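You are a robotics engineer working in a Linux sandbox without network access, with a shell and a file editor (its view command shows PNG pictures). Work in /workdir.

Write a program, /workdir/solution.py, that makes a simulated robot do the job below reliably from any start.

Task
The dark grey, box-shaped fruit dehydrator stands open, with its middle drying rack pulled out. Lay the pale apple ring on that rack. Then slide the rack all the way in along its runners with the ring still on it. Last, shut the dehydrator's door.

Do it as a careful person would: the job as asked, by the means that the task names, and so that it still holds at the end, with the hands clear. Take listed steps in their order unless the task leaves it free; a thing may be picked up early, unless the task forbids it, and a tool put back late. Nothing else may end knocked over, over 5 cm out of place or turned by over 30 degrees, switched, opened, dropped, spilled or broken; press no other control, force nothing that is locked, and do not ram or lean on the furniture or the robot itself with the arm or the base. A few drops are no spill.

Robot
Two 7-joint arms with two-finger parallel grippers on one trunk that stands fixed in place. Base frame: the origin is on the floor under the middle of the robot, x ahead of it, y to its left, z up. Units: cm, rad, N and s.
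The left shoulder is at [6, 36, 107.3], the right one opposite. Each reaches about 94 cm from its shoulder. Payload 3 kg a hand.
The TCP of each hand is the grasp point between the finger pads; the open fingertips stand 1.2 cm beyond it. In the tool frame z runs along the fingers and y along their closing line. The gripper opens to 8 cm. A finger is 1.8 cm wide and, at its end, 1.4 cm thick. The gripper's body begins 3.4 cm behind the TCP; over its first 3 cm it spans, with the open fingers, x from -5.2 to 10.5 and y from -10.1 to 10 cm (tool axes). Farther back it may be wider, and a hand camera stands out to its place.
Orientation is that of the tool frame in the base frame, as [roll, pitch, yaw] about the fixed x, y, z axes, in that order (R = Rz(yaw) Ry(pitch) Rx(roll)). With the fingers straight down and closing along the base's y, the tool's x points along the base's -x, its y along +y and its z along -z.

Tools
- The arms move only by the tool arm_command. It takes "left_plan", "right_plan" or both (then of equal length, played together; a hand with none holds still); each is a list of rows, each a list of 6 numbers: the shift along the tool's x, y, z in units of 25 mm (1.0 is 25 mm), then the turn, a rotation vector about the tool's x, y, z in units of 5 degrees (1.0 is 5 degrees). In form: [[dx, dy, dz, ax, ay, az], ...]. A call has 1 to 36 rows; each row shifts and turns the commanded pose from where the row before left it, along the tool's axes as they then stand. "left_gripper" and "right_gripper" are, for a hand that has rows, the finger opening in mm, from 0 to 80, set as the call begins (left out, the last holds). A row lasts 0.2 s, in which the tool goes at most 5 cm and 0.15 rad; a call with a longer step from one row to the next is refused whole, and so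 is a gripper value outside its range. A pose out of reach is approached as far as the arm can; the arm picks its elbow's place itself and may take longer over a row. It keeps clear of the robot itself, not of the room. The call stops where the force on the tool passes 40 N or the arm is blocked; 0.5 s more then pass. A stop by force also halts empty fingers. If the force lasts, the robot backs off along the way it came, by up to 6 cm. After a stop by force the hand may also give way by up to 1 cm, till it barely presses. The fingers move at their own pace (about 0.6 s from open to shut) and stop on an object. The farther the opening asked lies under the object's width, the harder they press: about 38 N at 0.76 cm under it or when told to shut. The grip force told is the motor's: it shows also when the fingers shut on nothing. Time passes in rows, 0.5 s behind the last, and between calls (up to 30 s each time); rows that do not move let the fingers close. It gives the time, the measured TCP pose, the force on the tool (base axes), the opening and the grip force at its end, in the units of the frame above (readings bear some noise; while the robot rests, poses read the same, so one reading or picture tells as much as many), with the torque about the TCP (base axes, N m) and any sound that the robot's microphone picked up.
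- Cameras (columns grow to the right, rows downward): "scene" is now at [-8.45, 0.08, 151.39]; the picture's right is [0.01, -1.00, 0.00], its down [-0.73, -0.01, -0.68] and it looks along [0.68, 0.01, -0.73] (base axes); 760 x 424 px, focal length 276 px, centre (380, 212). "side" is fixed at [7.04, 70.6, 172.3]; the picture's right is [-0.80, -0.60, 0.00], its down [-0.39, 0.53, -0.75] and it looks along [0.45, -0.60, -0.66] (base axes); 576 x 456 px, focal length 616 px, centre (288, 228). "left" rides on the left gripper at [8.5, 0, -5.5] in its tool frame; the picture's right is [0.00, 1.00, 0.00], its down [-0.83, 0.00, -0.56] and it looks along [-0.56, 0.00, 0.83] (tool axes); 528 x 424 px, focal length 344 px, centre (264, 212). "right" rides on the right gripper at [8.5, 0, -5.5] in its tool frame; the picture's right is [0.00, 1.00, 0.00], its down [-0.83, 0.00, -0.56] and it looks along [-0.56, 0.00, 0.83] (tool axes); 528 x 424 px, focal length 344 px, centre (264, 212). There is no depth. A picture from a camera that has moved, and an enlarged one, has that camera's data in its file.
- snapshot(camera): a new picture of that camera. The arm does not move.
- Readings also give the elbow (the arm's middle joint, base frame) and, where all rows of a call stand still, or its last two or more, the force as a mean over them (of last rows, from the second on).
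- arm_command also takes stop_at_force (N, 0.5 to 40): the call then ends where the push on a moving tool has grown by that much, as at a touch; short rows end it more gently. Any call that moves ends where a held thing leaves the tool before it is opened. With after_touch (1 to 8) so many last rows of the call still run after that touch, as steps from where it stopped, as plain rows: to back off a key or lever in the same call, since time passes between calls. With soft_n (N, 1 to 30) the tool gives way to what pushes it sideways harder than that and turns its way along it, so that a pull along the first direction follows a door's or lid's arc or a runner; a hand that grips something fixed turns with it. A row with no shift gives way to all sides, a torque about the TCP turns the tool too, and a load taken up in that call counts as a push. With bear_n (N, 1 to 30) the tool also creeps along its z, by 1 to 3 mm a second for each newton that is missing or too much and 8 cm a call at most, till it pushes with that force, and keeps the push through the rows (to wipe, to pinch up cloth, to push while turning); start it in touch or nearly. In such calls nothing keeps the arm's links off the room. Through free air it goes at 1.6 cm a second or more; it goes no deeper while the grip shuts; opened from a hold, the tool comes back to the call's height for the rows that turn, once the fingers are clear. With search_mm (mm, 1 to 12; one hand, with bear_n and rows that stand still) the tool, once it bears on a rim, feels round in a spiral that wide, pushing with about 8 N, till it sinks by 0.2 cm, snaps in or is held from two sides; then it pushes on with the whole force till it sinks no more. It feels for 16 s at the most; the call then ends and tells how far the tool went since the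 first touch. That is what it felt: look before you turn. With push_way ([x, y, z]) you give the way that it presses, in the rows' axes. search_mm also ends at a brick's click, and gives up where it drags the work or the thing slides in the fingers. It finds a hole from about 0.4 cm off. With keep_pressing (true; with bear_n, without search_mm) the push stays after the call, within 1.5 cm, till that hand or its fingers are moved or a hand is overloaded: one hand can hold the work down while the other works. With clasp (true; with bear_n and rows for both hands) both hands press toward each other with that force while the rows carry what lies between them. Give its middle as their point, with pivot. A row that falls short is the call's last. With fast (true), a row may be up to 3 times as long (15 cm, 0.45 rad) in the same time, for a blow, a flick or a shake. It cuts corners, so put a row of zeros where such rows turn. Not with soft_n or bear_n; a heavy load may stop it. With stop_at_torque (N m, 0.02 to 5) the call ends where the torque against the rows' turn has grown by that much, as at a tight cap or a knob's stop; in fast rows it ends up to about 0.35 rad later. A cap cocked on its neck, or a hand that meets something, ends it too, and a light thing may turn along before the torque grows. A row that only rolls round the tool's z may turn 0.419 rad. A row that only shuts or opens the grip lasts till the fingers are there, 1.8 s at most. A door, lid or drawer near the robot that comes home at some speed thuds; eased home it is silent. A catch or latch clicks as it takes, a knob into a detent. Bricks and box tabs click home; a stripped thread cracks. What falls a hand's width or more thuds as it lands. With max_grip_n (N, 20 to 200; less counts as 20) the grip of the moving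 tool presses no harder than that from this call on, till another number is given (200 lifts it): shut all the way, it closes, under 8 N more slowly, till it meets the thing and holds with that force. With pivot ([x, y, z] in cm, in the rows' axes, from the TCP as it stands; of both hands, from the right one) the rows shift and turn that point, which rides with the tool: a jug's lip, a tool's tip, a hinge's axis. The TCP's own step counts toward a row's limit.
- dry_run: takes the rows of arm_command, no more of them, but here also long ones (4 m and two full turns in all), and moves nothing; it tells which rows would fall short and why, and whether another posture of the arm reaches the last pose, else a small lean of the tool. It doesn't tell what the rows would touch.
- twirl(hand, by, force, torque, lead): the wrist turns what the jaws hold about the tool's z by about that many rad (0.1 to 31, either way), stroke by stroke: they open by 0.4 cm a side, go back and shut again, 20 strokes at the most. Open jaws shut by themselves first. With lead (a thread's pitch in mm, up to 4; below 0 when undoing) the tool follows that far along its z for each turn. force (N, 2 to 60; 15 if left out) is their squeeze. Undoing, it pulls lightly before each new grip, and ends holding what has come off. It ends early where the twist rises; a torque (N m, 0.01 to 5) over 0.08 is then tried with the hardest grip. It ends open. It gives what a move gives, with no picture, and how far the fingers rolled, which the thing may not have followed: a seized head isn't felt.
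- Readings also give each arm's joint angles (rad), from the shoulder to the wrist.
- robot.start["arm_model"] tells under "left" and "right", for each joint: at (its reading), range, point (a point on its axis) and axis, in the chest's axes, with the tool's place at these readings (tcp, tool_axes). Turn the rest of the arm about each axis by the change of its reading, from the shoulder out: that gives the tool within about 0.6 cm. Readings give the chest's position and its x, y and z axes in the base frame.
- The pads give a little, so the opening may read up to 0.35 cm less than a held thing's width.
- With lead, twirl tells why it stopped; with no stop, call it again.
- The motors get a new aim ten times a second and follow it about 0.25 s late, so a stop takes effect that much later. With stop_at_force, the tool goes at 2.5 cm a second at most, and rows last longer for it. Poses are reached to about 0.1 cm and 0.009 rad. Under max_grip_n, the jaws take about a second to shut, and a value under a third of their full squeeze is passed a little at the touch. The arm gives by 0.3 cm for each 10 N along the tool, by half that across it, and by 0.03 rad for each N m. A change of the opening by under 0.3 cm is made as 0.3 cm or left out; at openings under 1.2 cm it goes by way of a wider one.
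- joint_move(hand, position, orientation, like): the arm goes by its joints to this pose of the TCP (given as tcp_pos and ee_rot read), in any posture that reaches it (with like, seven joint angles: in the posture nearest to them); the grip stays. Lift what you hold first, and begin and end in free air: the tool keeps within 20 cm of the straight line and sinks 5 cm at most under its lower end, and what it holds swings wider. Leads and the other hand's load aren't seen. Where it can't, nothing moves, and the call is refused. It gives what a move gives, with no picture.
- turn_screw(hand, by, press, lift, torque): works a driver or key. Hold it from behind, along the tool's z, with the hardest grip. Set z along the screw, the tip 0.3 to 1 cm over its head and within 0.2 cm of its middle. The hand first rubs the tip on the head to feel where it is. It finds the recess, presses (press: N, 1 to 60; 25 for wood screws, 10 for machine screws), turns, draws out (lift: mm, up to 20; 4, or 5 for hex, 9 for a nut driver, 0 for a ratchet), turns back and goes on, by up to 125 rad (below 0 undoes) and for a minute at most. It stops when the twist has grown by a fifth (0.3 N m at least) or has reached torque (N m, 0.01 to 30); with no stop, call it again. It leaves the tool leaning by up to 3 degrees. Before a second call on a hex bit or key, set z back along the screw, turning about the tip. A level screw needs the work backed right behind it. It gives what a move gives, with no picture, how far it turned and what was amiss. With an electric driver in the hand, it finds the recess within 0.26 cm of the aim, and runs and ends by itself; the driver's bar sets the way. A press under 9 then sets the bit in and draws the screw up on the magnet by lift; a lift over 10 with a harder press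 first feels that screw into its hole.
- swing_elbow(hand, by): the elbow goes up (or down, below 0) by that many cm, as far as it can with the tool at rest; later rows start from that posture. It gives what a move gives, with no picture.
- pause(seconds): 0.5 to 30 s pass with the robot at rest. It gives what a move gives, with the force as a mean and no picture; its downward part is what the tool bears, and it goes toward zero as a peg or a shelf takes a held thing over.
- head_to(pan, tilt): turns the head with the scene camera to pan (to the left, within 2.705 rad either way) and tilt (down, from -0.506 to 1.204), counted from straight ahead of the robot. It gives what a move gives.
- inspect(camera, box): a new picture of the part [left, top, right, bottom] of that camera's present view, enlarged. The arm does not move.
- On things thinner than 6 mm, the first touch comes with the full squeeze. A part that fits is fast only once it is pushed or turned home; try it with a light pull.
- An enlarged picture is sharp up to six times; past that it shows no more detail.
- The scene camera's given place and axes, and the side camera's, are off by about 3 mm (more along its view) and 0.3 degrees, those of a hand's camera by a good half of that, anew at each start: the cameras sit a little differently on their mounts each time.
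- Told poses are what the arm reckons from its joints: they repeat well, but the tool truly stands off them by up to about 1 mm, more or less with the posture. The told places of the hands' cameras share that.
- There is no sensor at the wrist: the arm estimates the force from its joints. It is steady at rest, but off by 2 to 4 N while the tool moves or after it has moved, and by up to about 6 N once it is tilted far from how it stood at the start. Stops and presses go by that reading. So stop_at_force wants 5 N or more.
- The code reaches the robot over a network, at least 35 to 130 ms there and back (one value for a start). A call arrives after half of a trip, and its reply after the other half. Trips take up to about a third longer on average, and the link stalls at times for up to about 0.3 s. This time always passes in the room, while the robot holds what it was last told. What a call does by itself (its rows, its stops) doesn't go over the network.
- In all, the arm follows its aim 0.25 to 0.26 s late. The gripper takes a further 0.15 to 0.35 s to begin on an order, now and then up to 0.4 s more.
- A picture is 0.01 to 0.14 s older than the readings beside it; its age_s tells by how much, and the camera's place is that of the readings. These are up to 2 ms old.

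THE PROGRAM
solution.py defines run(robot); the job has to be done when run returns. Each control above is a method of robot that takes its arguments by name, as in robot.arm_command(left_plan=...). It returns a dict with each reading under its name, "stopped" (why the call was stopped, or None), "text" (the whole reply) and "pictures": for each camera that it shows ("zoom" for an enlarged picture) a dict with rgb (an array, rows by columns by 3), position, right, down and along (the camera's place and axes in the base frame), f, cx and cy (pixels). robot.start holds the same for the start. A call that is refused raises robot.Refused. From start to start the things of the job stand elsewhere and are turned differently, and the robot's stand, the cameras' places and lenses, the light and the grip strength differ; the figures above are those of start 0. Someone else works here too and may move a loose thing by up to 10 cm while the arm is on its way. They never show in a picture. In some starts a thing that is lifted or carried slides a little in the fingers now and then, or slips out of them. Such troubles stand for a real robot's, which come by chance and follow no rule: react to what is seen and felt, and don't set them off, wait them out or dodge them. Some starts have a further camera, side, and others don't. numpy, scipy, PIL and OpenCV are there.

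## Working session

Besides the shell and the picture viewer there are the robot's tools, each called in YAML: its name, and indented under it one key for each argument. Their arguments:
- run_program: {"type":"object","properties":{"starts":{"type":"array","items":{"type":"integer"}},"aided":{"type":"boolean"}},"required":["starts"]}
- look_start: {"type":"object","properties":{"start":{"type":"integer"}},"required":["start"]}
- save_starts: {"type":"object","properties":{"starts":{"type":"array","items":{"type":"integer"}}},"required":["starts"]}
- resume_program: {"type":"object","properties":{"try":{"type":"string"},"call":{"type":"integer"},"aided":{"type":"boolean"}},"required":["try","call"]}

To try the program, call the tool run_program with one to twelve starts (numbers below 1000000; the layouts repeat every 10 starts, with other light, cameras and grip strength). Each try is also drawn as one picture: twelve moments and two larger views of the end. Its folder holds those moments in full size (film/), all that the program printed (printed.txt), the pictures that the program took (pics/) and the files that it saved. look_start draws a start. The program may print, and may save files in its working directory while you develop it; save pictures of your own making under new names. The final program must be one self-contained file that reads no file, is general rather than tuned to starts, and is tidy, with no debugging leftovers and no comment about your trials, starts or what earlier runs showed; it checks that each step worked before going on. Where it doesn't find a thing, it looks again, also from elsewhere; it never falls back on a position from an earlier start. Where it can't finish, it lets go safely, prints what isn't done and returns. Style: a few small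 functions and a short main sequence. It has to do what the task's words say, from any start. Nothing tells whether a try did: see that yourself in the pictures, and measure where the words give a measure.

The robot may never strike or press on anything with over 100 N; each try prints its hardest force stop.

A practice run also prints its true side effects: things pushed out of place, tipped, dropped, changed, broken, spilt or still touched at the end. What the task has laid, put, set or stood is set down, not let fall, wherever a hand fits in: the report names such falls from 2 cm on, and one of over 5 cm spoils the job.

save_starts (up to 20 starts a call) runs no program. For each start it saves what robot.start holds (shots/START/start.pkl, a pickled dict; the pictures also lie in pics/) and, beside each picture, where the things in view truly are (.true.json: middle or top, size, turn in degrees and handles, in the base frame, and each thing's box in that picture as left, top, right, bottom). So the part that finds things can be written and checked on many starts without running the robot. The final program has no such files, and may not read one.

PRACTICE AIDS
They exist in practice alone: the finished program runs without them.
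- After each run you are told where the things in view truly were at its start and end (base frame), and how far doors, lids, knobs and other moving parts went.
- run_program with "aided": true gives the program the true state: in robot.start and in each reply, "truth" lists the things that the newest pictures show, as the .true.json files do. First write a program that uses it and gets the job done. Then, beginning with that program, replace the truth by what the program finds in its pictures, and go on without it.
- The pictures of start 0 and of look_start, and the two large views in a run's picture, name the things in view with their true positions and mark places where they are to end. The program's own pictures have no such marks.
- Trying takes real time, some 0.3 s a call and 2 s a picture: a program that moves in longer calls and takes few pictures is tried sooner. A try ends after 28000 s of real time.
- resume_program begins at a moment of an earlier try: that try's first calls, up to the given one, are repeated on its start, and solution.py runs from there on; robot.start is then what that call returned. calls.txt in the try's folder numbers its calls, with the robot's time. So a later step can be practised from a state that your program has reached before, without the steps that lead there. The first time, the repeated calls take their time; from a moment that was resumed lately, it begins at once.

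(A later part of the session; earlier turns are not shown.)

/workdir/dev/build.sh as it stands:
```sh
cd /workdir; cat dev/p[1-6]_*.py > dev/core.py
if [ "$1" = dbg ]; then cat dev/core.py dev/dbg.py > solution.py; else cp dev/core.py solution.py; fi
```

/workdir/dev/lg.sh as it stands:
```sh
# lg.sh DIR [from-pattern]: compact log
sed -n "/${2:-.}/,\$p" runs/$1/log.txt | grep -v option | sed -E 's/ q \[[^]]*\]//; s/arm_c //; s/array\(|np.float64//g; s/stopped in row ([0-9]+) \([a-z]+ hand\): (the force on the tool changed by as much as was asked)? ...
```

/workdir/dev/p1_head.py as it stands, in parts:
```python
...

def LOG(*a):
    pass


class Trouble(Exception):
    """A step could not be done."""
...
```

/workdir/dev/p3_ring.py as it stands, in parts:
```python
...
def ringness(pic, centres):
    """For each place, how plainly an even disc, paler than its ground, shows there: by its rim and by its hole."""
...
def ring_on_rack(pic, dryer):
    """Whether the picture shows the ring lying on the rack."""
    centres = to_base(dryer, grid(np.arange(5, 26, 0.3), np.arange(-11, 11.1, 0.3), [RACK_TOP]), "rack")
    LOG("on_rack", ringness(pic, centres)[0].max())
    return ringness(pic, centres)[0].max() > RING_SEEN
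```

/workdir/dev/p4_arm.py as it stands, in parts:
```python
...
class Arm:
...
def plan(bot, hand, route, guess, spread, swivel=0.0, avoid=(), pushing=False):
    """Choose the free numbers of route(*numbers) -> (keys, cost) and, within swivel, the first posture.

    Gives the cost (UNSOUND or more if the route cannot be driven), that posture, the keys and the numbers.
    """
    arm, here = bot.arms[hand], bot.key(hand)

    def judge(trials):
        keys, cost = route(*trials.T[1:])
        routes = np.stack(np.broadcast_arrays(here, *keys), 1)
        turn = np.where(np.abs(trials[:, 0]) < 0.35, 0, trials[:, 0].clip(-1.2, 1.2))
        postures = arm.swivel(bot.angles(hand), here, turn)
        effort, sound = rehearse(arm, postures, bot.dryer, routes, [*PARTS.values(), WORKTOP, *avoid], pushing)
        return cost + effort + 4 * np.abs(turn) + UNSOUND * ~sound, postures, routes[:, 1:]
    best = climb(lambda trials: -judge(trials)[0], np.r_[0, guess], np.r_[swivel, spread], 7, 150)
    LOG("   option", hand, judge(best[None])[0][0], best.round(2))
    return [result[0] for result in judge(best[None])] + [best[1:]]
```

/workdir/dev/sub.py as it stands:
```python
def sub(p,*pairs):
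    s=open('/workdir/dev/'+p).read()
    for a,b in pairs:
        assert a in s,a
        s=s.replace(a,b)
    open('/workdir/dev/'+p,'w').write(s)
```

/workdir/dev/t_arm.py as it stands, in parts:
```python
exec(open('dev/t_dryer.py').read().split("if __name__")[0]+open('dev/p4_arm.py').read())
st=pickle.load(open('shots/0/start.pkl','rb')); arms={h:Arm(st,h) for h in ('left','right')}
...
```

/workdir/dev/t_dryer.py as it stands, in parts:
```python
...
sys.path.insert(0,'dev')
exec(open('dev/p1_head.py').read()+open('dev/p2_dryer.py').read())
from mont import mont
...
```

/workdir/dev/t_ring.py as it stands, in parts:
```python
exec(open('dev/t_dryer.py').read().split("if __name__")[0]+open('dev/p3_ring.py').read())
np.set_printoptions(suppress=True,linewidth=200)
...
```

```bash
cd /workdir && for s in 35 36 38 39 41 45 33 37; do echo s$s; W=190 sh dev/lg.sh 015_start$s 'push_rack' | grep -B2 -E 'heard' | grep -v '^--' | sed -E 's/; the commanded pose.*heard/ heard/' | cut -c1-150; done; grep -h -o 'heard.*' runs/015_start3[56]/log.txt
```

```text
s35
 #39 t121 r 9 [37.72 10.03 97.49] F [-0.2 0.3 2.2] gap 0.0 gf 31.4 
 #40 t129 r 8 [57.51 9.96 97.57] F [0.8 0.4 1.7] gap 0.0 gf 31.7 
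 #41 t135 r 36 [58.89 10.07 97.59] F [-2.4 0.4 2.1] gap 0.0 gf 31.7 STOP23  heard: thud
 #56 t215 r 19 [ 40.09 3.68 113.66] F [-2.3 0.7 1.5] gap 0.0 gf 32.1 
 #57 t217 r 8 [39.97 3.74 97.9 ] F [-1.4 -0.2 3.2] gap 0.0 gf 31.6 
 #58 t223 r 6 [52.49 -1.75 97.9 ] F [-0.8 1.9 2.3] gap 0.0 gf 32.0 heard: click
s36
 #34 t105 l 9 [54.59 5.91 96.88] F [-2.1 3.5 -0.3] gap 0.0 gf 24.0 
 #35 t114 l 8 [68.56 19.76 96.85] F [-3.9 1.7 0.1] gap 0.0 gf 24.3 
 #36 t120 l 36 [69.62 20.73 96.93] F [-3.8 1. 0.5] gap 0.0 gf 23.9 STOP26  heard: thud
 #50 t195 r 21 [ 59.84 2.9 113.11] F [-3.4 -0.3 1.5] gap 0.0 gf 30.9 
 #51 t198 r 8 [59.74 2.95 97.25] F [-2.1 1.7 0.4] gap 0.0 gf 30.2 
 #52 t204 r 7 [73.62 7.88 97.16] F [-2. -0.1 -0.3] gap 0.0 gf 30.8 heard: click
s38
 #34 t105 l 9 [54.93 -1.74 97.3 ] F [ 0.7 1.1 -0.4] gap 0.0 gf 21.3 
 #35 t114 l 8 [69.04 12.3 97.28] F [-1.4 0.7 -1.5] gap 0.0 gf 21.7 
 #36 t119 l 36 [70.1 13.24 97.44] F [-1.6 0.2 -2.7] gap 0.0 gf 21.6 STOP25  heard: thud
 #50 t197 l 22 [ 60.15 -4.66 113.74] F [-0.5 1.4 -0.2] gap 0.0 gf 21.7 
 #51 t200 l 9 [60.17 -4.52 97.62] F [0.4 1.4 0.1] gap 0.0 gf 21.7 
 #52 t206 l 7 [73.99 0.64 97.65] F [-1.2 1.4 -0.9] gap 0.0 gf 22.1 heard: click
s39
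 #36 t109 r 8 [ 52.7 -25. 97.64] F [-0.7 2.2 2.8] gap 0.0 gf 20.2 
 #37 t118 r 8 [ 72.49 -25.15 97.7 ] F [-0.9 1.1 2.7] gap 0.0 gf 20.3 
 #38 t123 r 36 [ 73.88 -25.14 97.73] F [1. 0.7 4.1] gap 0.0 gf 20.3 STOP23  heard: thud
 #52 t190 r 12 [ 54.48 -30.99 114.06] F [0.3 0.2 4.3] gap 0.0 gf 23.1 
 #53 t192 r 9 [ 54.61 -31. 98.01] F [0.7 1. 3.2] gap 0.0 gf 23.4 
 #54 t198 r 7 [ 67.45 -36.92 97.92] F [-0.9 -0.1 3.1] gap 0.0 gf 23.6 heard: click
s41
 #79 t283 r 12 [ 55.45 -31.43 113.43] F [-1.1 1.1 -0.2] gap 0.0 gf 24.3 
 #80 t285 r 8 [ 55.44 -31.49 97.37] F [-0.3 1.5 0.7] gap 0.0 gf 24.7 
 #81 t291 r 6 [ 67.55 -36.63 97.49] F [-1. 2.4 -0.6] gap 0.0 gf 25.1 heard: click
s45
 #39 t123 r 9 [37.46 9.93 97.17] F [ 1.1 -0.6 0.7] gap 0.0 gf 22.4 
 #40 t132 r 8 [57.29 9.75 97.25] F [0.9 1.2 1. ] gap 0.0 gf 22.8 
 #41 t137 r 36 [58.88 9.98 97.3 ] F [ 0.8 -0.2 0.4] gap 0.0 gf 22.7 STOP26  heard: thud
 #56 t218 r 19 [ 39.97 3.29 113.54] F [1.7 0.6 2.7] gap 0.0 gf 23.0 
 #57 t220 r 8 [40.14 3.38 97.56] F [ 1.5 -1.1 1.9] gap 0.0 gf 23.0 
 #58 t226 r 6 [52.55 -2.07 97.66] F [0.7 1.1 1.1] gap 0.0 gf 22.3 heard: click
s33
 #50 t192 l 20 [ 39.38 -5.78 113.8 ] F [-1.3 -0.4 3. ] gap 0.0 gf 20.3 
 #51 t194 l 9 [39.43 -5.82 97.79] F [-1.2 0.3 2.3] gap 0.0 gf 19.7 
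 #52 t201 l 7 [ 52.55 -11.88 97.8 ] F [-2.1 0.6 4.4] gap 0.0 gf 20.3 heard: click
s37
 #51 t201 l 20 [ 40.01 -6.17 113.88] F [ 1.2 -1.7 0.6] gap 0.0 gf 23.5 
 #52 t204 l 9 [40.05 -6.31 97.76] F [ 1. -0.9 1.1] gap 0.0 gf 24.1 
 #53 t210 l 6 [ 52.71 -11.82 97.84] F [ 0. -0.9 -0.2] gap 0.0 gf 24.1 heard: click
heard: thud
heard: click
heard: thud
heard: click
```

```bash
cd /workdir && mkdir -p dev/bak && cp dev/p[1-6]_*.py dev/bak/ && cat dev/sub.py && python3 - <<'E'
import sys; sys.path.insert(0,'dev')
from sub import sub
sub('dev/p1_head.py', ('def LOG(*a):\n    pass\n\n\n', ''))
sub('dev/p3_ring.py', ('    LOG("on_rack", ringness(pic, centres)[0].max())\n', ''))
sub('dev/p4_arm.py', ('    LOG("   option", hand, judge(best[None])[0][0], best.round(2))\n', ''))
E
sh dev/build.sh; grep -n LOG solution.py; awk 'length>120{print FILENAME": "FNR": "length}' solution.py; wc -l solution.py; python3 -m pyflakes solution.py; python3 -m pycodestyle --max-line-length=120 solution.py | head; grep -n -B3 -- '# -----' solution.py
```

```text
def sub(p,*pairs):
    s=open('/workdir/dev/'+p).read()
    for a,b in pairs:
        assert a in s,a
        s=s.replace(a,b)
    open('/workdir/dev/'+p,'w').write(s)
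50:def LOG(*a):
289:    LOG("on_rack", ringness(pic, centres)[0].max())
416:    LOG("   option", hand, judge(best[None])[0][0], best.round(2))
777 solution.py
55-    """A step could not be done."""
56-
57-
58:# ---------------------------------------------------------------- geometry
--
130-        mix = np.linalg.qr(np.vstack([(best - guess) / np.sqrt(1.2 * len(best)), 0.5 * mix]), "r")
131-    return best[0]
132-
133:# ---------------------------------------------------------------- seeing the dehydrator
--
231-    return states[scores.argmax()]
232-
233-
234:# ---------------------------------------------------------------- seeing the ring
--
289-    LOG("on_rack", ringness(pic, centres)[0].max())
290-    return ringness(pic, centres)[0].max() > RING_SEEN
291-
292:# ---------------------------------------------------------------- planning routes
--
417-    return [result[0] for result in judge(best[None])] + [best[1:]]
418-
419-
420:# ---------------------------------------------------------------- driving the robot
--
513-    raise Trouble("no arm has a clear way there")
514-
515-
516:# ---------------------------------------------------------------- looking for things
--
562-        yield from hand_pictures(bot, TABLE_VIEWS)
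563-
564-
565:# ---------------------------------------------------------------- laying the ring
--
672-    raise Trouble("the apple ring was not found within reach")
673-
674-
675:# ---------------------------------------------------------------- rack and doorTraceback (most recent call last):
  File "<stdin>", line 3, in <module>
  File "/workdir/dev/sub.py", line 2, in sub
    s=open('/workdir/dev/'+p).read()
      ~~~~^^^^^^^^^^^^^^^^^^^
FileNotFoundError: [Errno 2] No such file or directory: '/workdir/dev/dev/p1_head.py'
python3.13: No module named pyflakes
python3.13: No module named pycodestyle
```

```bash
cd /workdir && python3 - <<'E'
import sys; sys.path.insert(0,'dev')
from sub import sub
sub('p1_head.py', ('def LOG(*a):\n    pass\n\n\n', ''))
sub('p3_ring.py', ('    LOG("on_rack", ringness(pic, centres)[0].max())\n', ''))
sub('p4_arm.py', ('    LOG("   option", hand, judge(best[None])[0][0], best.round(2))\n', ''))
import glob
for f in sorted(glob.glob('dev/p[2-6]_*.py')):
    s=open(f).read()
    open(f,'w').write('\n\n'+s.lstrip('\n').rstrip('\n')+'\n')
E
sh dev/build.sh; grep -n LOG solution.py; awk 'length>120{print FILENAME": "FNR": "length}' solution.py; wc -l solution.py
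python3 - <<'E'
import ast,re
src=open('/workdir/solution.py').read(); t=ast.parse(src)
names=[]
for n in ast.walk(t):
    if isinstance(n,(ast.FunctionDef,ast.ClassDef)): names.append(n.name)
for n in t.body:
    if isinstance(n,ast.Assign):
        for x in ast.walk(n.targets[0]):
            if isinstance(x,ast.Name): names.append(x.id)
    if isinstance(n,(ast.Import,ast.ImportFrom)): names+= [a.asname or a.name for a in n.names]
print([n for n in set(names) if len(re.findall(r'\b%s\b'%n,src))<2])
f=[(n.end_lineno-n.lineno+1,n.name) for n in ast.walk(t) if isinstance(n,ast.FunctionDef)]
print(len(f),sorted(f)[-8:])
print(re.findall(r'\n{4,}',src), re.findall(r' +\n',src))
E
grep -n -B3 -- '# -----' solution.py | head -40; grep -n 'open(\|print(' solution.py
```

```text
773 solution.py
['run']
81 [(15, 'move_ring'), (16, 'plan'), (18, 'rehearse'), (18, 'swing_door'), (19, 'lay_ring'), (19, 'outline'), (20, 'rough_states'), (22, 'ring_route')]
[] []
51-    """A step could not be done."""
52-
53-
54:# ---------------------------------------------------------------- geometry
--
127-    return best[0]
128-
129-
130:# ---------------------------------------------------------------- seeing the dehydrator
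--
228-    return states[scores.argmax()]
229-
230-
231:# ---------------------------------------------------------------- seeing the ring
--
286-    return ringness(pic, centres)[0].max() > RING_SEEN
287-
288-
289:# ---------------------------------------------------------------- planning routes
--
413-    return [result[0] for result in judge(best[None])] + [best[1:]]
414-
415-
416:# ---------------------------------------------------------------- driving the robot
--
509-    raise Trouble("no arm has a clear way there")
510-
511-
512:# ---------------------------------------------------------------- looking for things
--
558-        yield from hand_pictures(bot, TABLE_VIEWS)
559-
560-
561:# ---------------------------------------------------------------- laying the ring
--
668-    raise Trouble("the apple ring was not found within reach")
669-
670-
671:# ---------------------------------------------------------------- rack and door
666:                print("The apple ring slipped onto the rack and could not be laid anew")
771:        print(f"Not done: {', '.join(step.__name__ for step in steps)}: {trouble}")
```

run_program:
  starts: [50,51,52,53,54,55,56,57,58,59,64,71]
  aided: false

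```text
start 50: the program ran to its end; ended at 261 s after 67 calls; force stops 0; side effects: none; picture: runs/016_start50/film.png
truly, at the start (base frame, cm): apple ring middle [62.0, 42.3, 87.7], turned 180.0 degrees; middle drying tray top [55.0, -5.0, 96.4], turned 180.0 degrees; middle drying tray middle [56.3, -5.0, 96.2], slid to 18.0 (shut 0.0, open 20.0); dehydrator door middle [43.9, 14.5, 98.0], turned to 110.0 degrees (shut 0.0, open 110.0); dehydrator dial middle [57.4, -14.0, 113.2], turned to 0.0 degrees (shut 0.0, open 150.0); fruit dehydrator middle [75.2, -5.0, 101.5], turned -90.0 degrees; top drying tray middle [74.3, -5.0, 103.2], slid to 0.0 (shut 0.0, open 20.0); bottom drying tray middle [74.3, -5.0, 89.2], slid to 0.0 (shut 0.0, open 20.0); apple ring board middle [62.0, 45.3, 86.7], turned 180.0 degrees; preserving jar middle [85.0, -45.0, 93.0], turned 180.0 degrees
truly, at the end (base frame, cm): apple ring middle [66.9, -5.4, 96.7], turned 138.0 degrees; middle drying tray top [73.0, -5.0, 96.4], turned 180.0 degrees; middle drying tray middle [74.3, -5.0, 96.2], slid to 0.0 (shut 0.0, open 20.0); dehydrator door middle [59.3, -5.2, 98.0], turned to 0.0 degrees (shut 0.0, open 110.0)
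truly, parts that move: middle drying tray slides from 0 (shut) to 200 (open) mm: 180 at the start, -0 to 180 on the way, 0 at the end; dehydrator door turns from 0 (shut) to 110 (open) degrees: 110 at the start, 0 to 110 on the way, 0 at the end; dehydrator dial turns from 0 (shut) to 150 (open) degrees: 0 at the start, 0 to 0 on the way, 0 at the end; top drying tray slides from 0 (shut) to 200 (open) mm: 0 at the start, 0 to 0 on the way, 0 at the end; bottom drying tray slides from 0 (shut) to 200 (open) mm: 0 at the start, 0 to 0 on the way, 0 at the end; steriliser thermostat turns from 0 (shut) to 160 (open) degrees: 0 at the start, 0 to 0 on the way, 0 at the end

start 51: the program ran to its end; ended at 223 s after 60 calls; force stops 0; side effects: none; picture: runs/016_start51/film.png
truly, at the start (base frame, cm): apple ring middle [77.0, 25.8, 87.7], turned 180.0 degrees; middle drying tray top [70.0, -25.0, 96.4], turned -180.0 degrees; middle drying tray middle [71.3, -25.0, 96.2], slid to 18.0 (shut 0.0, open 20.0); dehydrator door middle [58.9, -5.5, 98.0], turned to 110.0 degrees (shut 0.0, open 110.0); dehydrator dial middle [72.4, -34.0, 113.2], turned to 0.0 degrees (shut 0.0, open 150.0); apple ring board middle [77.0, 28.8, 86.7], turned 180.0 degrees
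truly, at the end (base frame, cm): apple ring middle [81.5, -21.4, 96.7], turned 125.0 degrees; middle drying tray top [88.0, -25.0, 96.4], turned -180.0 degrees; middle drying tray middle [89.3, -25.0, 96.2], slid to 0.0 (shut 0.0, open 20.0); dehydrator door middle [74.3, -25.2, 98.0], turned to 0.0 degrees (shut 0.0, open 110.0)
truly, parts that move: middle drying tray slides from 0 (shut) to 200 (open) mm: 180 at the start, -0 to 180 on the way, 0 at the end; dehydrator door turns from 0 (shut) to 110 (open) degrees: 110 at the start, 0 to 110 on the way, 0 at the end; dehydrator dial turns from 0 (shut) to 150 (open) degrees: 0 at the start, 0 to 0 on the way, 0 at the end; steriliser thermostat turns from 0 (shut) to 160 (open) degrees: 0 at the start, 0 to 0 on the way, 0 at the end; top drying tray slides from 0 (shut) to 200 (open) mm: 0 at the start, 0 to 0 on the way, 0 at the end; bottom drying tray slides from 0 (shut) to 200 (open) mm: 0 at the start, 0 to 0 on the way, 0 at the end

start 52: the program ran to its end; ended at 226 s after 58 calls; force stops 0; side effects: none; picture: runs/016_start52/film.png
truly, at the start (base frame, cm): apple ring middle [62.0, 52.0, 87.7], turned 180.0 degrees; middle drying tray top [55.0, 0.0, 96.4], turned -180.0 degrees; middle drying tray middle [56.3, 0.0, 96.2], slid to 18.0 (shut 0.0, open 20.0); dehydrator door middle [43.9, 19.5, 98.0], turned to 110.0 degrees (shut 0.0, open 110.0); dehydrator dial middle [57.4, -9.0, 113.2], turned to 0.0 degrees (shut 0.0, open 150.0); top drying tray middle [74.3, 0.0, 103.2], slid to 0.0 (shut 0.0, open 20.0); fruit dehydrator middle [75.2, 0.0, 101.5], turned -90.0 degrees; apple ring board middle [62.0, 55.0, 86.7], turned 180.0 degrees
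truly, at the end (base frame, cm): apple ring middle [66.3, 0.8, 96.7], turned 135.0 degrees; middle drying tray top [73.0, 0.0, 96.4], turned -180.0 degrees; middle drying tray middle [74.3, 0.0, 96.2], slid to 0.0 (shut 0.0, open 20.0); dehydrator door middle [59.3, -0.2, 98.0], turned to 0.0 degrees (shut 0.0, open 110.0)
truly, parts that move: middle drying tray slides from 0 (shut) to 200 (open) mm: 180 at the start, -0 to 180 on the way, 0 at the end; dehydrator door turns from 0 (shut) to 110 (open) degrees: 110 at the start, 0 to 110 on the way, 0 at the end; dehydrator dial turns from 0 (shut) to 150 (open) degrees: 0 at the start, 0 to 0 on the way, 0 at the end; top drying tray slides from 0 (shut) to 200 (open) mm: 0 at the start, 0 to 0 on the way, 0 at the end; steriliser thermostat turns from 0 (shut) to 160 (open) degrees: 0 at the start, 0 to 0 on the way, 0 at the end; bottom drying tray slides from 0 (shut) to 200 (open) mm: 0 at the start, 0 to 0 on the way, 0 at the end

start 53: the program ran to its end; ended at 264 s after 73 calls; force stops 0; side effects: none; picture: runs/016_start53/film.png
truly, at the start (base frame, cm): apple ring middle [62.0, 35.9, 87.7], turned 180.0 degrees; middle drying tray top [55.0, 0.0, 96.4], turned 180.0 degrees; middle drying tray middle [56.3, 0.0, 96.2], slid to 18.0 (shut 0.0, open 20.0); dehydrator door middle [44.0, 19.5, 98.0], turned to 110.0 degrees (shut 0.0, open 110.0); dehydrator dial middle [57.4, -9.0, 113.2], turned to 0.0 degrees (shut 0.0, open 150.0); top drying tray middle [74.3, 0.0, 103.2], slid to 0.0 (shut 0.0, open 20.0); fruit dehydrator middle [75.2, 0.0, 101.5], turned -90.0 degrees; bottom drying tray middle [74.3, 0.0, 89.2], slid to 0.0 (shut 0.0, open 20.0); apple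 ring board middle [62.0, 38.9, 86.7], turned 180.0 degrees
truly, at the end (base frame, cm): apple ring middle [66.6, 0.8, 96.7], turned 152.0 degrees; middle drying tray top [73.0, 0.0, 96.4], turned 180.0 degrees; middle drying tray middle [74.3, 0.0, 96.2], slid to 0.0 (shut 0.0, open 20.0); dehydrator door middle [59.3, -0.2, 98.0], turned to 0.0 degrees (shut 0.0, open 110.0)
truly, parts that move: middle drying tray slides from 0 (shut) to 200 (open) mm: 180 at the start, -0 to 180 on the way, 0 at the end; dehydrator door turns from 0 (shut) to 110 (open) degrees: 110 at the start, 0 to 110 on the way, 0 at the end; dehydrator dial turns from 0 (shut) to 150 (open) degrees: 0 at the start, 0 to 0 on the way, 0 at the end; top drying tray slides from 0 (shut) to 200 (open) mm: 0 at the start, 0 to 0 on the way, 0 at the end; bottom drying tray slides from 0 (shut) to 200 (open) mm: 0 at the start, 0 to 0 on the way, 0 at the end

start 54: the program ran to its end; ended at 226 s after 58 calls; force stops 0; side effects: none; picture: runs/016_start54/film.png
truly, at the start (base frame, cm): apple ring middle [62.0, 42.9, 87.7], turned 180.0 degrees; middle drying tray top [55.0, -5.0, 96.4], turned 180.0 degrees; middle drying tray middle [56.3, -5.0, 96.2], slid to 18.0 (shut 0.0, open 20.0); dehydrator door middle [43.9, 14.5, 98.0], turned to 110.0 degrees (shut 0.0, open 110.0); dehydrator dial middle [57.4, -14.0, 113.2], turned to 0.0 degrees (shut 0.0, open 150.0); top drying tray middle [74.3, -5.0, 103.2], slid to 0.0 (shut 0.0, open 20.0); fruit dehydrator middle [75.2, -5.0, 101.5], turned -90.0 degrees; bottom drying tray middle [74.3, -5.0, 89.2], slid to 0.0 (shut 0.0, open 20.0); apple ring board middle [62.0, 45.9, 86.7], turned 180.0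 degrees; tongs middle [86.5, 41.4, 87.5], turned -90.0 degrees
truly, at the end (base frame, cm): apple ring middle [66.6, -4.9, 96.7], turned 143.0 degrees; middle drying tray top [73.0, -5.0, 96.4], turned 180.0 degrees; middle drying tray middle [74.3, -5.0, 96.2], slid to 0.0 (shut 0.0, open 20.0); dehydrator door middle [59.3, -5.2, 98.0], turned to 0.0 degrees (shut 0.0, open 110.0)
truly, parts that move: middle drying tray slides from 0 (shut) to 200 (open) mm: 180 at the start, -0 to 180 on the way, 0 at the end; dehydrator door turns from 0 (shut) to 110 (open) degrees: 110 at the start, 0 to 110 on the way, 0 at the end; dehydrator dial turns from 0 (shut) to 150 (open) degrees: 0 at the start, 0 to 0 on the way, 0 at the end; top drying tray slides from 0 (shut) to 200 (open) mm: 0 at the start, 0 to 0 on the way, 0 at the end; bottom drying tray slides from 0 (shut) to 200 (open) mm: 0 at the start, 0 to 0 on the way, 0 at the end; steriliser thermostat turns from 0 (shut) to 160 (open) degrees: 0 at the start, 0 to 0 on the way, 0 at the end

start 55: the program ran to its end; ended at 315 s after 89 calls; force stops 0; side effects: none; picture: runs/016_start55/film.png
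truly, at the start (base frame, cm): apple ring middle [62.0, 41.1, 87.7], turned 180.0 degrees; middle drying tray top [55.0, 10.0, 96.4], turned -180.0 degrees; middle drying tray middle [56.3, 10.0, 96.2], slid to 18.0 (shut 0.0, open 20.0); dehydrator door middle [43.9, 29.5, 98.0], turned to 110.0 degrees (shut 0.0, open 110.0); dehydrator dial middle [57.4, 1.0, 113.2], turned to 0.0 degrees (shut 0.0, open 150.0); fruit dehydrator middle [75.2, 10.0, 101.5], turned -90.0 degrees; top drying tray middle [74.3, 10.0, 103.2], slid to 0.0 (shut 0.0, open 20.0); apple ring board middle [62.0, 44.1, 86.7], turned 180.0 degrees
truly, at the end (base frame, cm): apple ring middle [66.6, 9.5, 96.7], turned -131.0 degrees; middle drying tray middle [74.3, 10.0, 96.2], slid to 0.0 (shut 0.0, open 20.0); dehydrator door middle [59.3, 9.8, 98.0], turned to 0.0 degrees (shut 0.0, open 110.0)
truly, parts that move: middle drying tray slides from 0 (shut) to 200 (open) mm: 180 at the start, -0 to 180 on the way, 0 at the end; dehydrator door turns from 0 (shut) to 110 (open) degrees: 110 at the start, 0 to 110 on the way, 0 at the end; dehydrator dial turns from 0 (shut) to 150 (open) degrees: 0 at the start, 0 to 0 on the way, 0 at the end; top drying tray slides from 0 (shut) to 200 (open) mm: 0 at the start, 0 to 0 on the way, 0 at the end; bottom drying tray slides from 0 (shut) to 200 (open) mm: 0 at the start, 0 to 0 on the way, 0 at the end

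start 56: the program ran to its end; ended at 230 s after 58 calls; force stops 0; side effects: none; picture: runs/016_start56/film.png
truly, at the start (base frame, cm): apple ring middle [47.3, 47.5, 87.7], turned -135.0 degrees; middle drying tray top [67.2, 17.7, 96.4], turned -135.0 degrees; middle drying tray middle [68.1, 18.6, 96.2], slid to 18.0 (shut 0.0, open 20.0); dehydrator door middle [45.6, 23.7, 98.0], turned to 110.0 degrees (shut 0.0, open 110.0); dehydrator dial middle [75.2, 13.0, 113.2], turned to 0.0 degrees (shut 0.0, open 150.0); fruit dehydrator middle [81.5, 32.0, 101.5], turned -45.0 degrees; apple ring board middle [45.2, 49.6, 86.7], turned -135.0 degrees; top drying tray middle [80.8, 31.3, 103.2], slid to 0.0 (shut 0.0, open 20.0)
truly, at the end (base frame, cm): apple ring middle [75.0, 26.1, 96.7], turned -134.0 degrees; middle drying tray top [79.9, 30.4, 96.4], turned -135.0 degrees; middle drying tray middle [80.8, 31.3, 96.2], slid to 0.0 (shut 0.0, open 20.0); dehydrator door middle [70.3, 20.5, 98.0], turned to 0.0 degrees (shut 0.0, open 110.0); apple ring board middle [45.2, 49.6, 86.7], turned -135.0 degrees
truly, parts that move: middle drying tray slides from 0 (shut) to 200 (open) mm: 180 at the start, -0 to 180 on the way, 0 at the end; dehydrator door turns from 0 (shut) to 110 (open) degrees: 110 at the start, 0 to 110 on the way, 0 at the end; dehydrator dial turns from 0 (shut) to 150 (open) degrees: 0 at the start, 0 to 0 on the way, 0 at the end; top drying tray slides from 0 (shut) to 200 (open) mm: 0 at the start, 0 to 0 on the way, 0 at the end; bottom drying tray slides from 0 (shut) to 200 (open) mm: 0 at the start, 0 to 0 on the way, 0 at the end

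start 57: the program ran to its end; ended at 242 s after 60 calls; force stops 0; side effects: none; picture: runs/016_start57/film.png
truly, at the start (base frame, cm): apple ring middle [62.0, 56.4, 87.7], turned 180.0 degrees; middle drying tray top [55.0, 0.0, 96.4], turned 180.0 degrees; middle drying tray middle [56.3, 0.0, 96.2], slid to 18.0 (shut 0.0, open 20.0); dehydrator door middle [44.0, 19.5, 98.0], turned to 110.0 degrees (shut 0.0, open 110.0); dehydrator dial middle [57.4, -9.0, 113.2], turned to 0.0 degrees (shut 0.0, open 150.0); fruit dehydrator middle [75.2, 0.0, 101.5], turned -90.0 degrees; top drying tray middle [74.3, 0.0, 103.2], slid to 0.0 (shut 0.0, open 20.0); bottom drying tray middle [74.3, 0.0, 89.2], slid to 0.0 (shut 0.0, open 20.0); preserving jar middle [85.0, -40.0, 93.0], turned 180.0 degrees
truly, at the end (base frame, cm): apple ring middle [66.5, -0.1, 96.7], turned 137.0 degrees; middle drying tray top [73.0, 0.0, 96.4], turned 180.0 degrees; middle drying tray middle [74.3, 0.0, 96.2], slid to 0.0 (shut 0.0, open 20.0); dehydrator door middle [59.3, -0.2, 98.0], turned to 0.0 degrees (shut 0.0, open 110.0)
truly, parts that move: middle drying tray slides from 0 (shut) to 200 (open) mm: 180 at the start, -0 to 180 on the way, 0 at the end; dehydrator door turns from 0 (shut) to 110 (open) degrees: 110 at the start, 0 to 110 on the way, 0 at the end; dehydrator dial turns from 0 (shut) to 150 (open) degrees: 0 at the start, 0 to 0 on the way, 0 at the end; top drying tray slides from 0 (shut) to 200 (open) mm: 0 at the start, 0 to 0 on the way, 0 at the end; bottom drying tray slides from 0 (shut) to 200 (open) mm: 0 at the start, 0 to 0 on the way, 0 at the end; steriliser thermostat turns from 0 (shut) to 160 (open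) degrees: 0 at the start, 0 to 0 on the way, 0 at the end

start 58: the program ran to its end; ended at 235 s after 58 calls; force stops 0; side effects: none; picture: runs/016_start58/film.png
truly, at the start (base frame, cm): apple ring middle [47.4, 50.3, 87.7], turned -135.0 degrees; middle drying tray top [67.2, 10.6, 96.4], turned -135.0 degrees; middle drying tray middle [68.1, 11.5, 96.2], slid to 18.0 (shut 0.0, open 20.0); dehydrator door middle [45.6, 16.6, 98.0], turned to 110.0 degrees (shut 0.0, open 110.0); dehydrator dial middle [75.2, 6.0, 113.2], turned to 0.0 degrees (shut 0.0, open 150.0); top drying tray middle [80.8, 24.3, 103.2], slid to 0.0 (shut 0.0, open 20.0); fruit dehydrator middle [81.5, 24.9, 101.5], turned -45.0 degrees; apple ring board middle [45.3, 52.4, 86.7], turned -135.0 degrees
truly, at the end (base frame, cm): apple ring middle [74.7, 19.4, 96.7], turned 172.0 degrees; middle drying tray top [79.9, 23.4, 96.4], turned -135.0 degrees; middle drying tray middle [80.8, 24.3, 96.2], slid to 0.0 (shut 0.0, open 20.0); dehydrator door middle [70.3, 13.5, 98.0], turned to 0.0 degrees (shut 0.0, open 110.0); steriliser lid middle [19.8, 86.3, 115.0], turned -45.0 degrees
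truly, parts that move: middle drying tray slides from 0 (shut) to 200 (open) mm: 180 at the start, -0 to 180 on the way, 0 at the end; dehydrator door turns from 0 (shut) to 110 (open) degrees: 110 at the start, 0 to 110 on the way, 0 at the end; dehydrator dial turns from 0 (shut) to 150 (open) degrees: 0 at the start, 0 to 0 on the way, 0 at the end; top drying tray slides from 0 (shut) to 200 (open) mm: 0 at the start, 0 to 0 on the way, 0 at the end; steriliser thermostat turns from 0 (shut) to 160 (open) degrees: 0 at the start, 0 to 0 on the way, 0 at the end; bottom drying tray slides from 0 (shut) to 200 (open) mm: 0 at the start, 0 to 0 on the way, 0 at the end

start 59: the program ran to its end; ended at 235 s after 63 calls; force stops 0; side effects: none; picture: runs/016_start59/film.png
truly, at the start (base frame, cm): apple ring middle [84.0, 17.0, 87.7], turned 180.0 degrees; middle drying tray top [70.0, -25.0, 96.4], turned -180.0 degrees; middle drying tray middle [71.3, -25.0, 96.2], slid to 18.0 (shut 0.0, open 20.0); dehydrator door middle [58.9, -5.5, 98.0], turned to 110.0 degrees (shut 0.0, open 110.0); dehydrator dial middle [72.4, -34.0, 113.2], turned to 0.0 degrees (shut 0.0, open 150.0)
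truly, at the end (base frame, cm): apple ring middle [82.3, -22.0, 96.7], turned 139.0 degrees; middle drying tray top [88.0, -25.0, 96.4], turned -180.0 degrees; middle drying tray middle [89.3, -25.0, 96.2], slid to 0.0 (shut 0.0, open 20.0); dehydrator door middle [74.3, -25.2, 98.0], turned to 0.0 degrees (shut 0.0, open 110.0)
truly, parts that move: middle drying tray slides from 0 (shut) to 200 (open) mm: 180 at the start, -0 to 180 on the way, 0 at the end; dehydrator door turns from 0 (shut) to 110 (open) degrees: 110 at the start, 0 to 110 on the way, 0 at the end; dehydrator dial turns from 0 (shut) to 150 (open) degrees: 0 at the start, 0 to 0 on the way, 0 at the end; top drying tray slides from 0 (shut) to 200 (open) mm: 0 at the start, 0 to 0 on the way, 0 at the end; bottom drying tray slides from 0 (shut) to 200 (open) mm: 0 at the start, 0 to 0 on the way, 0 at the end; steriliser thermostat turns from 0 (shut) to 160 (open) degrees: 0 at the start, 0 to 0 on the way, 0 at the end

start 64: the program ran to its end; ended at 230 s after 59 calls; force stops 0; side effects: none; picture: runs/016_start64/film.png
truly, at the start (base frame, cm): apple ring middle [62.0, 42.9, 87.7], turned 180.0 degrees; middle drying tray top [55.0, -5.0, 96.4], turned -180.0 degrees; middle drying tray middle [56.3, -5.0, 96.2], slid to 18.0 (shut 0.0, open 20.0); dehydrator door middle [43.9, 14.5, 98.0], turned to 110.0 degrees (shut 0.0, open 110.0); dehydrator dial middle [57.4, -14.0, 113.2], turned to 0.0 degrees (shut 0.0, open 150.0); top drying tray middle [74.3, -5.0, 103.2], slid to 0.0 (shut 0.0, open 20.0); fruit dehydrator middle [75.2, -5.0, 101.5], turned -90.0 degrees; bottom drying tray middle [74.3, -5.0, 89.2], slid to 0.0 (shut 0.0, open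 20.0)
truly, at the end (base frame, cm): apple ring middle [66.6, -3.3, 96.7], turned 128.0 degrees; middle drying tray top [73.0, -5.0, 96.4], turned -180.0 degrees; middle drying tray middle [74.3, -5.0, 96.2], slid to 0.0 (shut 0.0, open 20.0); dehydrator door middle [59.3, -5.2, 98.0], turned to 0.0 degrees (shut 0.0, open 110.0)
truly, parts that move: middle drying tray slides from 0 (shut) to 200 (open) mm: 180 at the start, 0 to 180 on the way, 0 at the end; dehydrator door turns from 0 (shut) to 110 (open) degrees: 110 at the start, 0 to 110 on the way, 0 at the end; dehydrator dial turns from 0 (shut) to 150 (open) degrees: 0 at the start, 0 to 0 on the way, 0 at the end; top drying tray slides from 0 (shut) to 200 (open) mm: 0 at the start, 0 to 0 on the way, 0 at the end; bottom drying tray slides from 0 (shut) to 200 (open) mm: 0 at the start, 0 to 0 on the way, 0 at the end; steriliser thermostat turns from 0 (shut) to 160 (open) degrees: 0 at the start, 0 to 0 on the way, 0 at the end

start 71: the program ran to its end; ended at 226 s after 60 calls; force stops 0; side effects: none; picture: runs/016_start71/film.png
truly, at the start (base frame, cm): apple ring middle [77.0, 25.8, 87.7], turned 180.0 degrees; middle drying tray top [70.0, -25.0, 96.4], turned -180.0 degrees; middle drying tray middle [71.3, -25.0, 96.2], slid to 18.0 (shut 0.0, open 20.0); dehydrator door middle [58.9, -5.5, 98.0], turned to 110.0 degrees (shut 0.0, open 110.0); dehydrator dial middle [72.4, -34.0, 113.2], turned to 0.0 degrees (shut 0.0, open 150.0); apple ring board middle [77.0, 28.8, 86.7], turned 180.0 degrees
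truly, at the end (base frame, cm): apple ring middle [82.2, -21.2, 96.7], turned 130.0 degrees; middle drying tray top [88.0, -25.0, 96.4], turned -180.0 degrees; middle drying tray middle [89.3, -25.0, 96.2], slid to 0.0 (shut 0.0, open 20.0); dehydrator door middle [74.3, -25.2, 98.0], turned to 0.0 degrees (shut 0.0, open 110.0)
truly, parts that move: middle drying tray slides from 0 (shut) to 200 (open) mm: 180 at the start, -0 to 180 on the way, 0 at the end; dehydrator door turns from 0 (shut) to 110 (open) degrees: 110 at the start, 0 to 110 on the way, 0 at the end; dehydrator dial turns from 0 (shut) to 150 (open) degrees: 0 at the start, 0 to 0 on the way, 0 at the end; steriliser thermostat turns from 0 (shut) to 160 (open) degrees: 0 at the start, 0 to 0 on the way, 0 at the end; top drying tray slides from 0 (shut) to 200 (open) mm: 0 at the start, 0 to 0 on the way, 0 at the end; bottom drying tray slides from 0 (shut) to 200 (open) mm: 0 at the start, 0 to 0 on the way, 0 at the end
```

```bash
cd /workdir && for d in runs/016_*; do echo "$d printed: [$(cat $d/printed.txt | head -3)] left-tool: $(grep -c 'left the tool' $d/calls.txt)"; done; ls runs/016_start55 runs/016_start55/pics; cut -c1-170 runs/016_start55/calls.txt | head -70
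```

```text
runs/016_start50 printed: [] left-tool: 0
runs/016_start51 printed: [] left-tool: 0
runs/016_start52 printed: [] left-tool: 0
runs/016_start53 printed: [] left-tool: 0
runs/016_start54 printed: [] left-tool: 0
runs/016_start55 printed: [] left-tool: 0
runs/016_start56 printed: [] left-tool: 0
runs/016_start57 printed: [] left-tool: 0
runs/016_start58 printed: [] left-tool: 0
runs/016_start59 printed: [] left-tool: 0
runs/016_start64 printed: [] left-tool: 0
runs/016_start71 printed: [] left-tool: 0
runs/016_start55:
calls.txt
film
film.png
pics
printed.txt
solution.py

runs/016_start55/pics:
000_left.json
000_left.png
000_right.json
000_right.png
000_scene.json
000_scene.png
000_side.json
000_side.png
005_scene.json
005_scene.png
008_left.json
008_left.png
012_scene.json
012_scene.png
014_left.json
014_left.png
021_left.json
021_left.png
024_left.json
024_left.png
026_left.json
026_left.png
039_left.json
039_left.png
044_right.json
044_right.png
046_right.json
046_right.png
049_right.json
049_right.png
051_right.json
051_right.png
056_left.json
056_left.png
058_left.json
058_left.png
061_left.json
061_left.png
076_left.json
076_left.png
080_left.json
080_left.png
093_left.json
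093_left.png
103_left.json
103_left.png
116_left.json
116_left.png
1 2.0 s arm_command
2 5.9 s arm_command
3 7.2 s head_to
4 7.2 s snapshot
5 16.9 s arm_command
6 16.9 s snapshot
7 22.3 s arm_command
8 23.7 s head_to
9 23.8 s snapshot
10 28.1 s arm_command
11 28.1 s snapshot
12 31.0 s arm_command
13 40.6 s joint_move
14 52.5 s arm_command
15 52.5 s snapshot
16 59.5 s arm_command
17 59.5 s snapshot
18 63.1 s arm_command
19 63.1 s snapshot
20 64.5 s arm_command
21 67.1 s arm_command
22 67.9 s arm_command
23 70.6 s arm_command
24 71.6 s arm_command
25 74.5 s arm_command
26 76.9 s arm_command
27 78.6 s arm_command
28 80.8 s arm_command
29 80.8 s snapshot
30 86.1 s arm_command
31 99.0 s arm_command
32 99.1 s snapshot
33 103.3 s arm_command
34 103.4 s snapshot
35 106.9 s arm_command
36 106.9 s snapshot
37 109.6 s arm_command
38 109.6 s snapshot
39 116.7 s arm_command
40 127.2 s arm_command
41 127.2 s snapshot
42 130.6 s arm_command
43 130.6 s snapshot
44 134.1 s arm_command
45 134.2 s snapshot
46 135.5 s arm_command
47 138.0 s arm_command
48 138.8 s arm_command
49 142.4 s arm_command
50 144.2 s arm_command
51 146.5 s arm_command
52 147.5 s arm_command
53 148.6 s arm_command
54 151.1 s arm_command
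55 154.0 s arm_command
56 156.2 s arm_command
57 158.3 s arm_command
58 158.4 s snapshot
59 163.9 s arm_command
60 169.4 s arm_command
61 169.4 s snapshot
62 174.9 s arm_command
63 184.2 s arm_command
64 186.6 s arm_command
65 195.0 s arm_command
66 201.1 s arm_command
67 202.8 s arm_command
68 210.1 s arm_command
69 215.7 s arm_command
70 215.8 s snapshot
```

View /workdir/runs/016_start55/film.png

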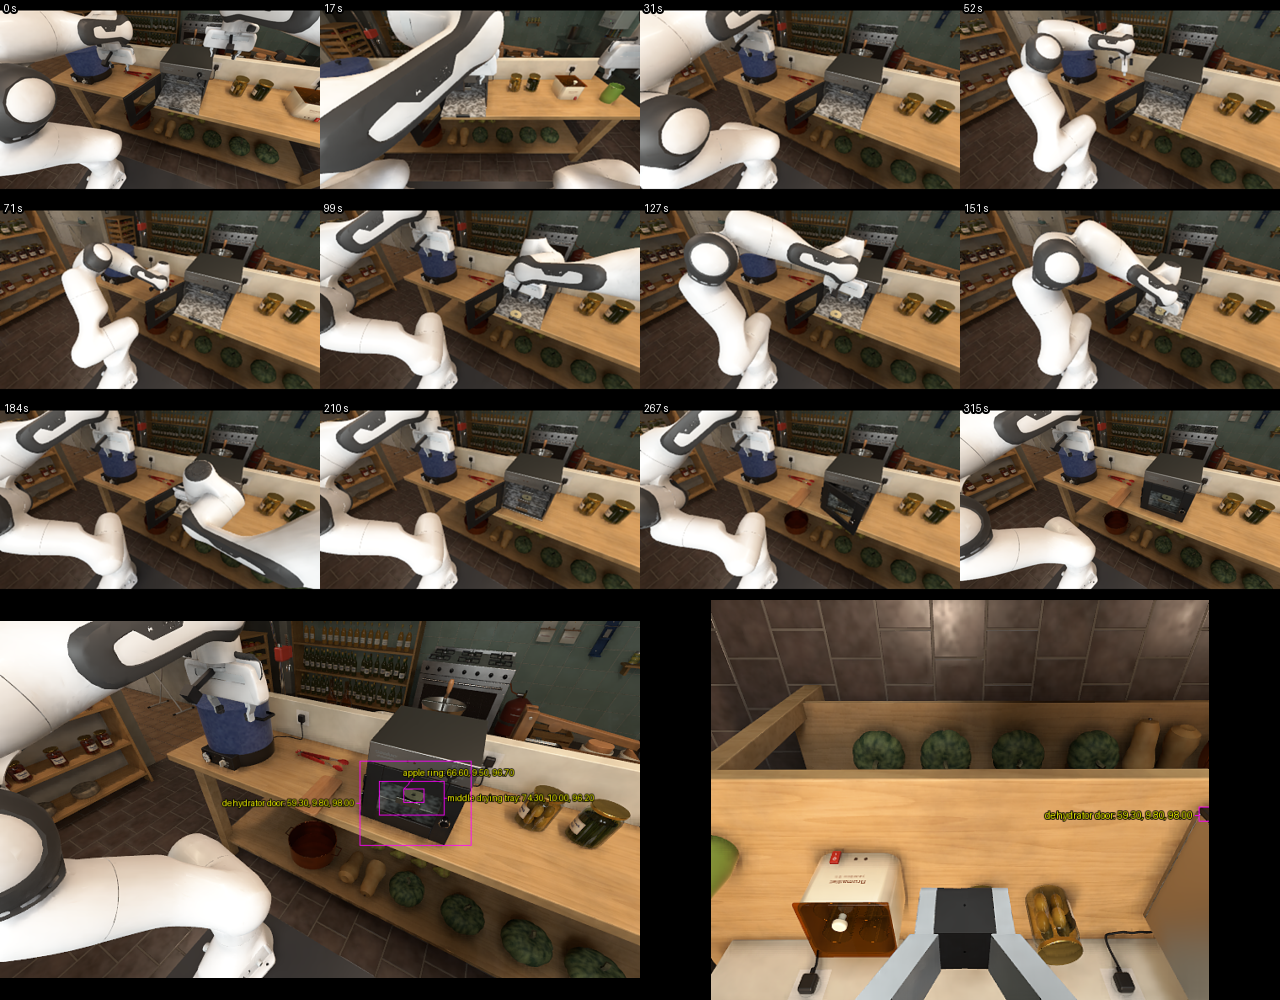

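```bash
cd /workdir && for s in 50 53 59 51 57 71 64; do echo "s$s: $(awk '{printf "%s ", substr($4,1,1)}' runs/016_start$s/calls.txt | tr -d ' ')"; done; echo "s52: $(awk '{printf "%s", substr($4,1,1)}' runs/016_start52/calls.txt)"; echo "s55: $(awk '{printf "%s", substr($4,1,1)}' runs/016_start55/calls.txt)"; ls runs/016_start5[039]/pics/*.png | xargs -n1 basename | tr '\n' ' '
python3 - <<'E'
from PIL import Image, ImageDraw
import glob,os
rows=[]
for s,sl in ((55,slice(6,14)),(53,slice(3,11)),(50,slice(3,11))):
    fs=[f for f in sorted(glob.glob(f'/workdir/runs/016_start{s}/pics/*.png')) if not os.path.basename(f).startswith('000')][sl]
    rows.append((s,fs))
W,H=330,265
im=Image.new('RGB',(W*4,H*6))
for r,(s,fs) in enumerate(rows):
    for i,f in enumerate(fs):
        t=Image.open(f).convert('RGB').resize((W,H)); ImageDraw.Draw(t).text((4,4),f'{s} {os.path.basename(f)}',fill=(255,255,0))
        im.paste(t,((i%4)*W,(2*r+i//4)*H))
os.makedirs('/workdir/pics',exist_ok=True); im.save('/workdir/pics/m016.png')
E
```

```text
s50: aahsasahsasasasasaasasasaaaaaaaaaaaasaasaaaaaaaasaaaaaaasaaaaaaaasa
s53: aahsasahsasasasaaaaaaasaasasasaaaaaaaaaaaasaasaaaaaaaasaaaaaaasaaaaaaaasa
s59: aahsasahsasasasaaaaaaaaaaaasaasajsaaaaaaasaasaaaaaaasaaaaaaaasa
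s51: aahsasahsasasasaaaaaaaaaaaasaasaaaaaaaasaaaaaaasajsaaaaaaasa
s57: aahsasahsasasasaaaaaaaaaaaasaasaaaaaaaasajaaaaaasajaaaaaaasa
s71: aahsasahsasasasaaaaaaaaaaaasaasaaaaaaaasaaaaaaasajsaaaaaaasa
s64: aahsasahsasasasaaaaaaaaaaaasaasaaaaaaaasaaaaaaasajaaaaaaasa
s52: aahsasahsasasasaaaaaaaaaaaasaasaaaaaaaasaaaaaaasaaaaaaaasa
s55: aahsasahsasajasasasaaaaaaaaasaasasasasaasasasaaaaaaaaaaaasaasaaaaaaaasaaaaaaasajaaaaaaasa
000_left.png 000_right.png 000_scene.png 000_side.png 005_scene.png 008_right.png 012_scene.png 015_left.png 018_left.png 020_left.png 023_left.png 028_left.png 031_left.png 033_left.png 050_left.png 054_right.png 068_right.png 079_right.png 091_right.png 000_left.png 000_right.png 000_scene.png 000_side.png 005_scene.png 008_right.png 012_scene.png 015_left.png 018_left.png 020_left.png 030_left.png 035_left.png 038_left.png 040_left.png 057_left.png 061_right.png 074_right.png 086_right.png 098_right.png 000_left.png 000_right.png 000_scene.png 000_side.png 005_scene.png 008_right.png 012_scene.png 015_left.png 018_left.png 020_left.png 037_left.png 041_right.png 058_right.png 062_right.png 073_right.png 084_right.png 
```

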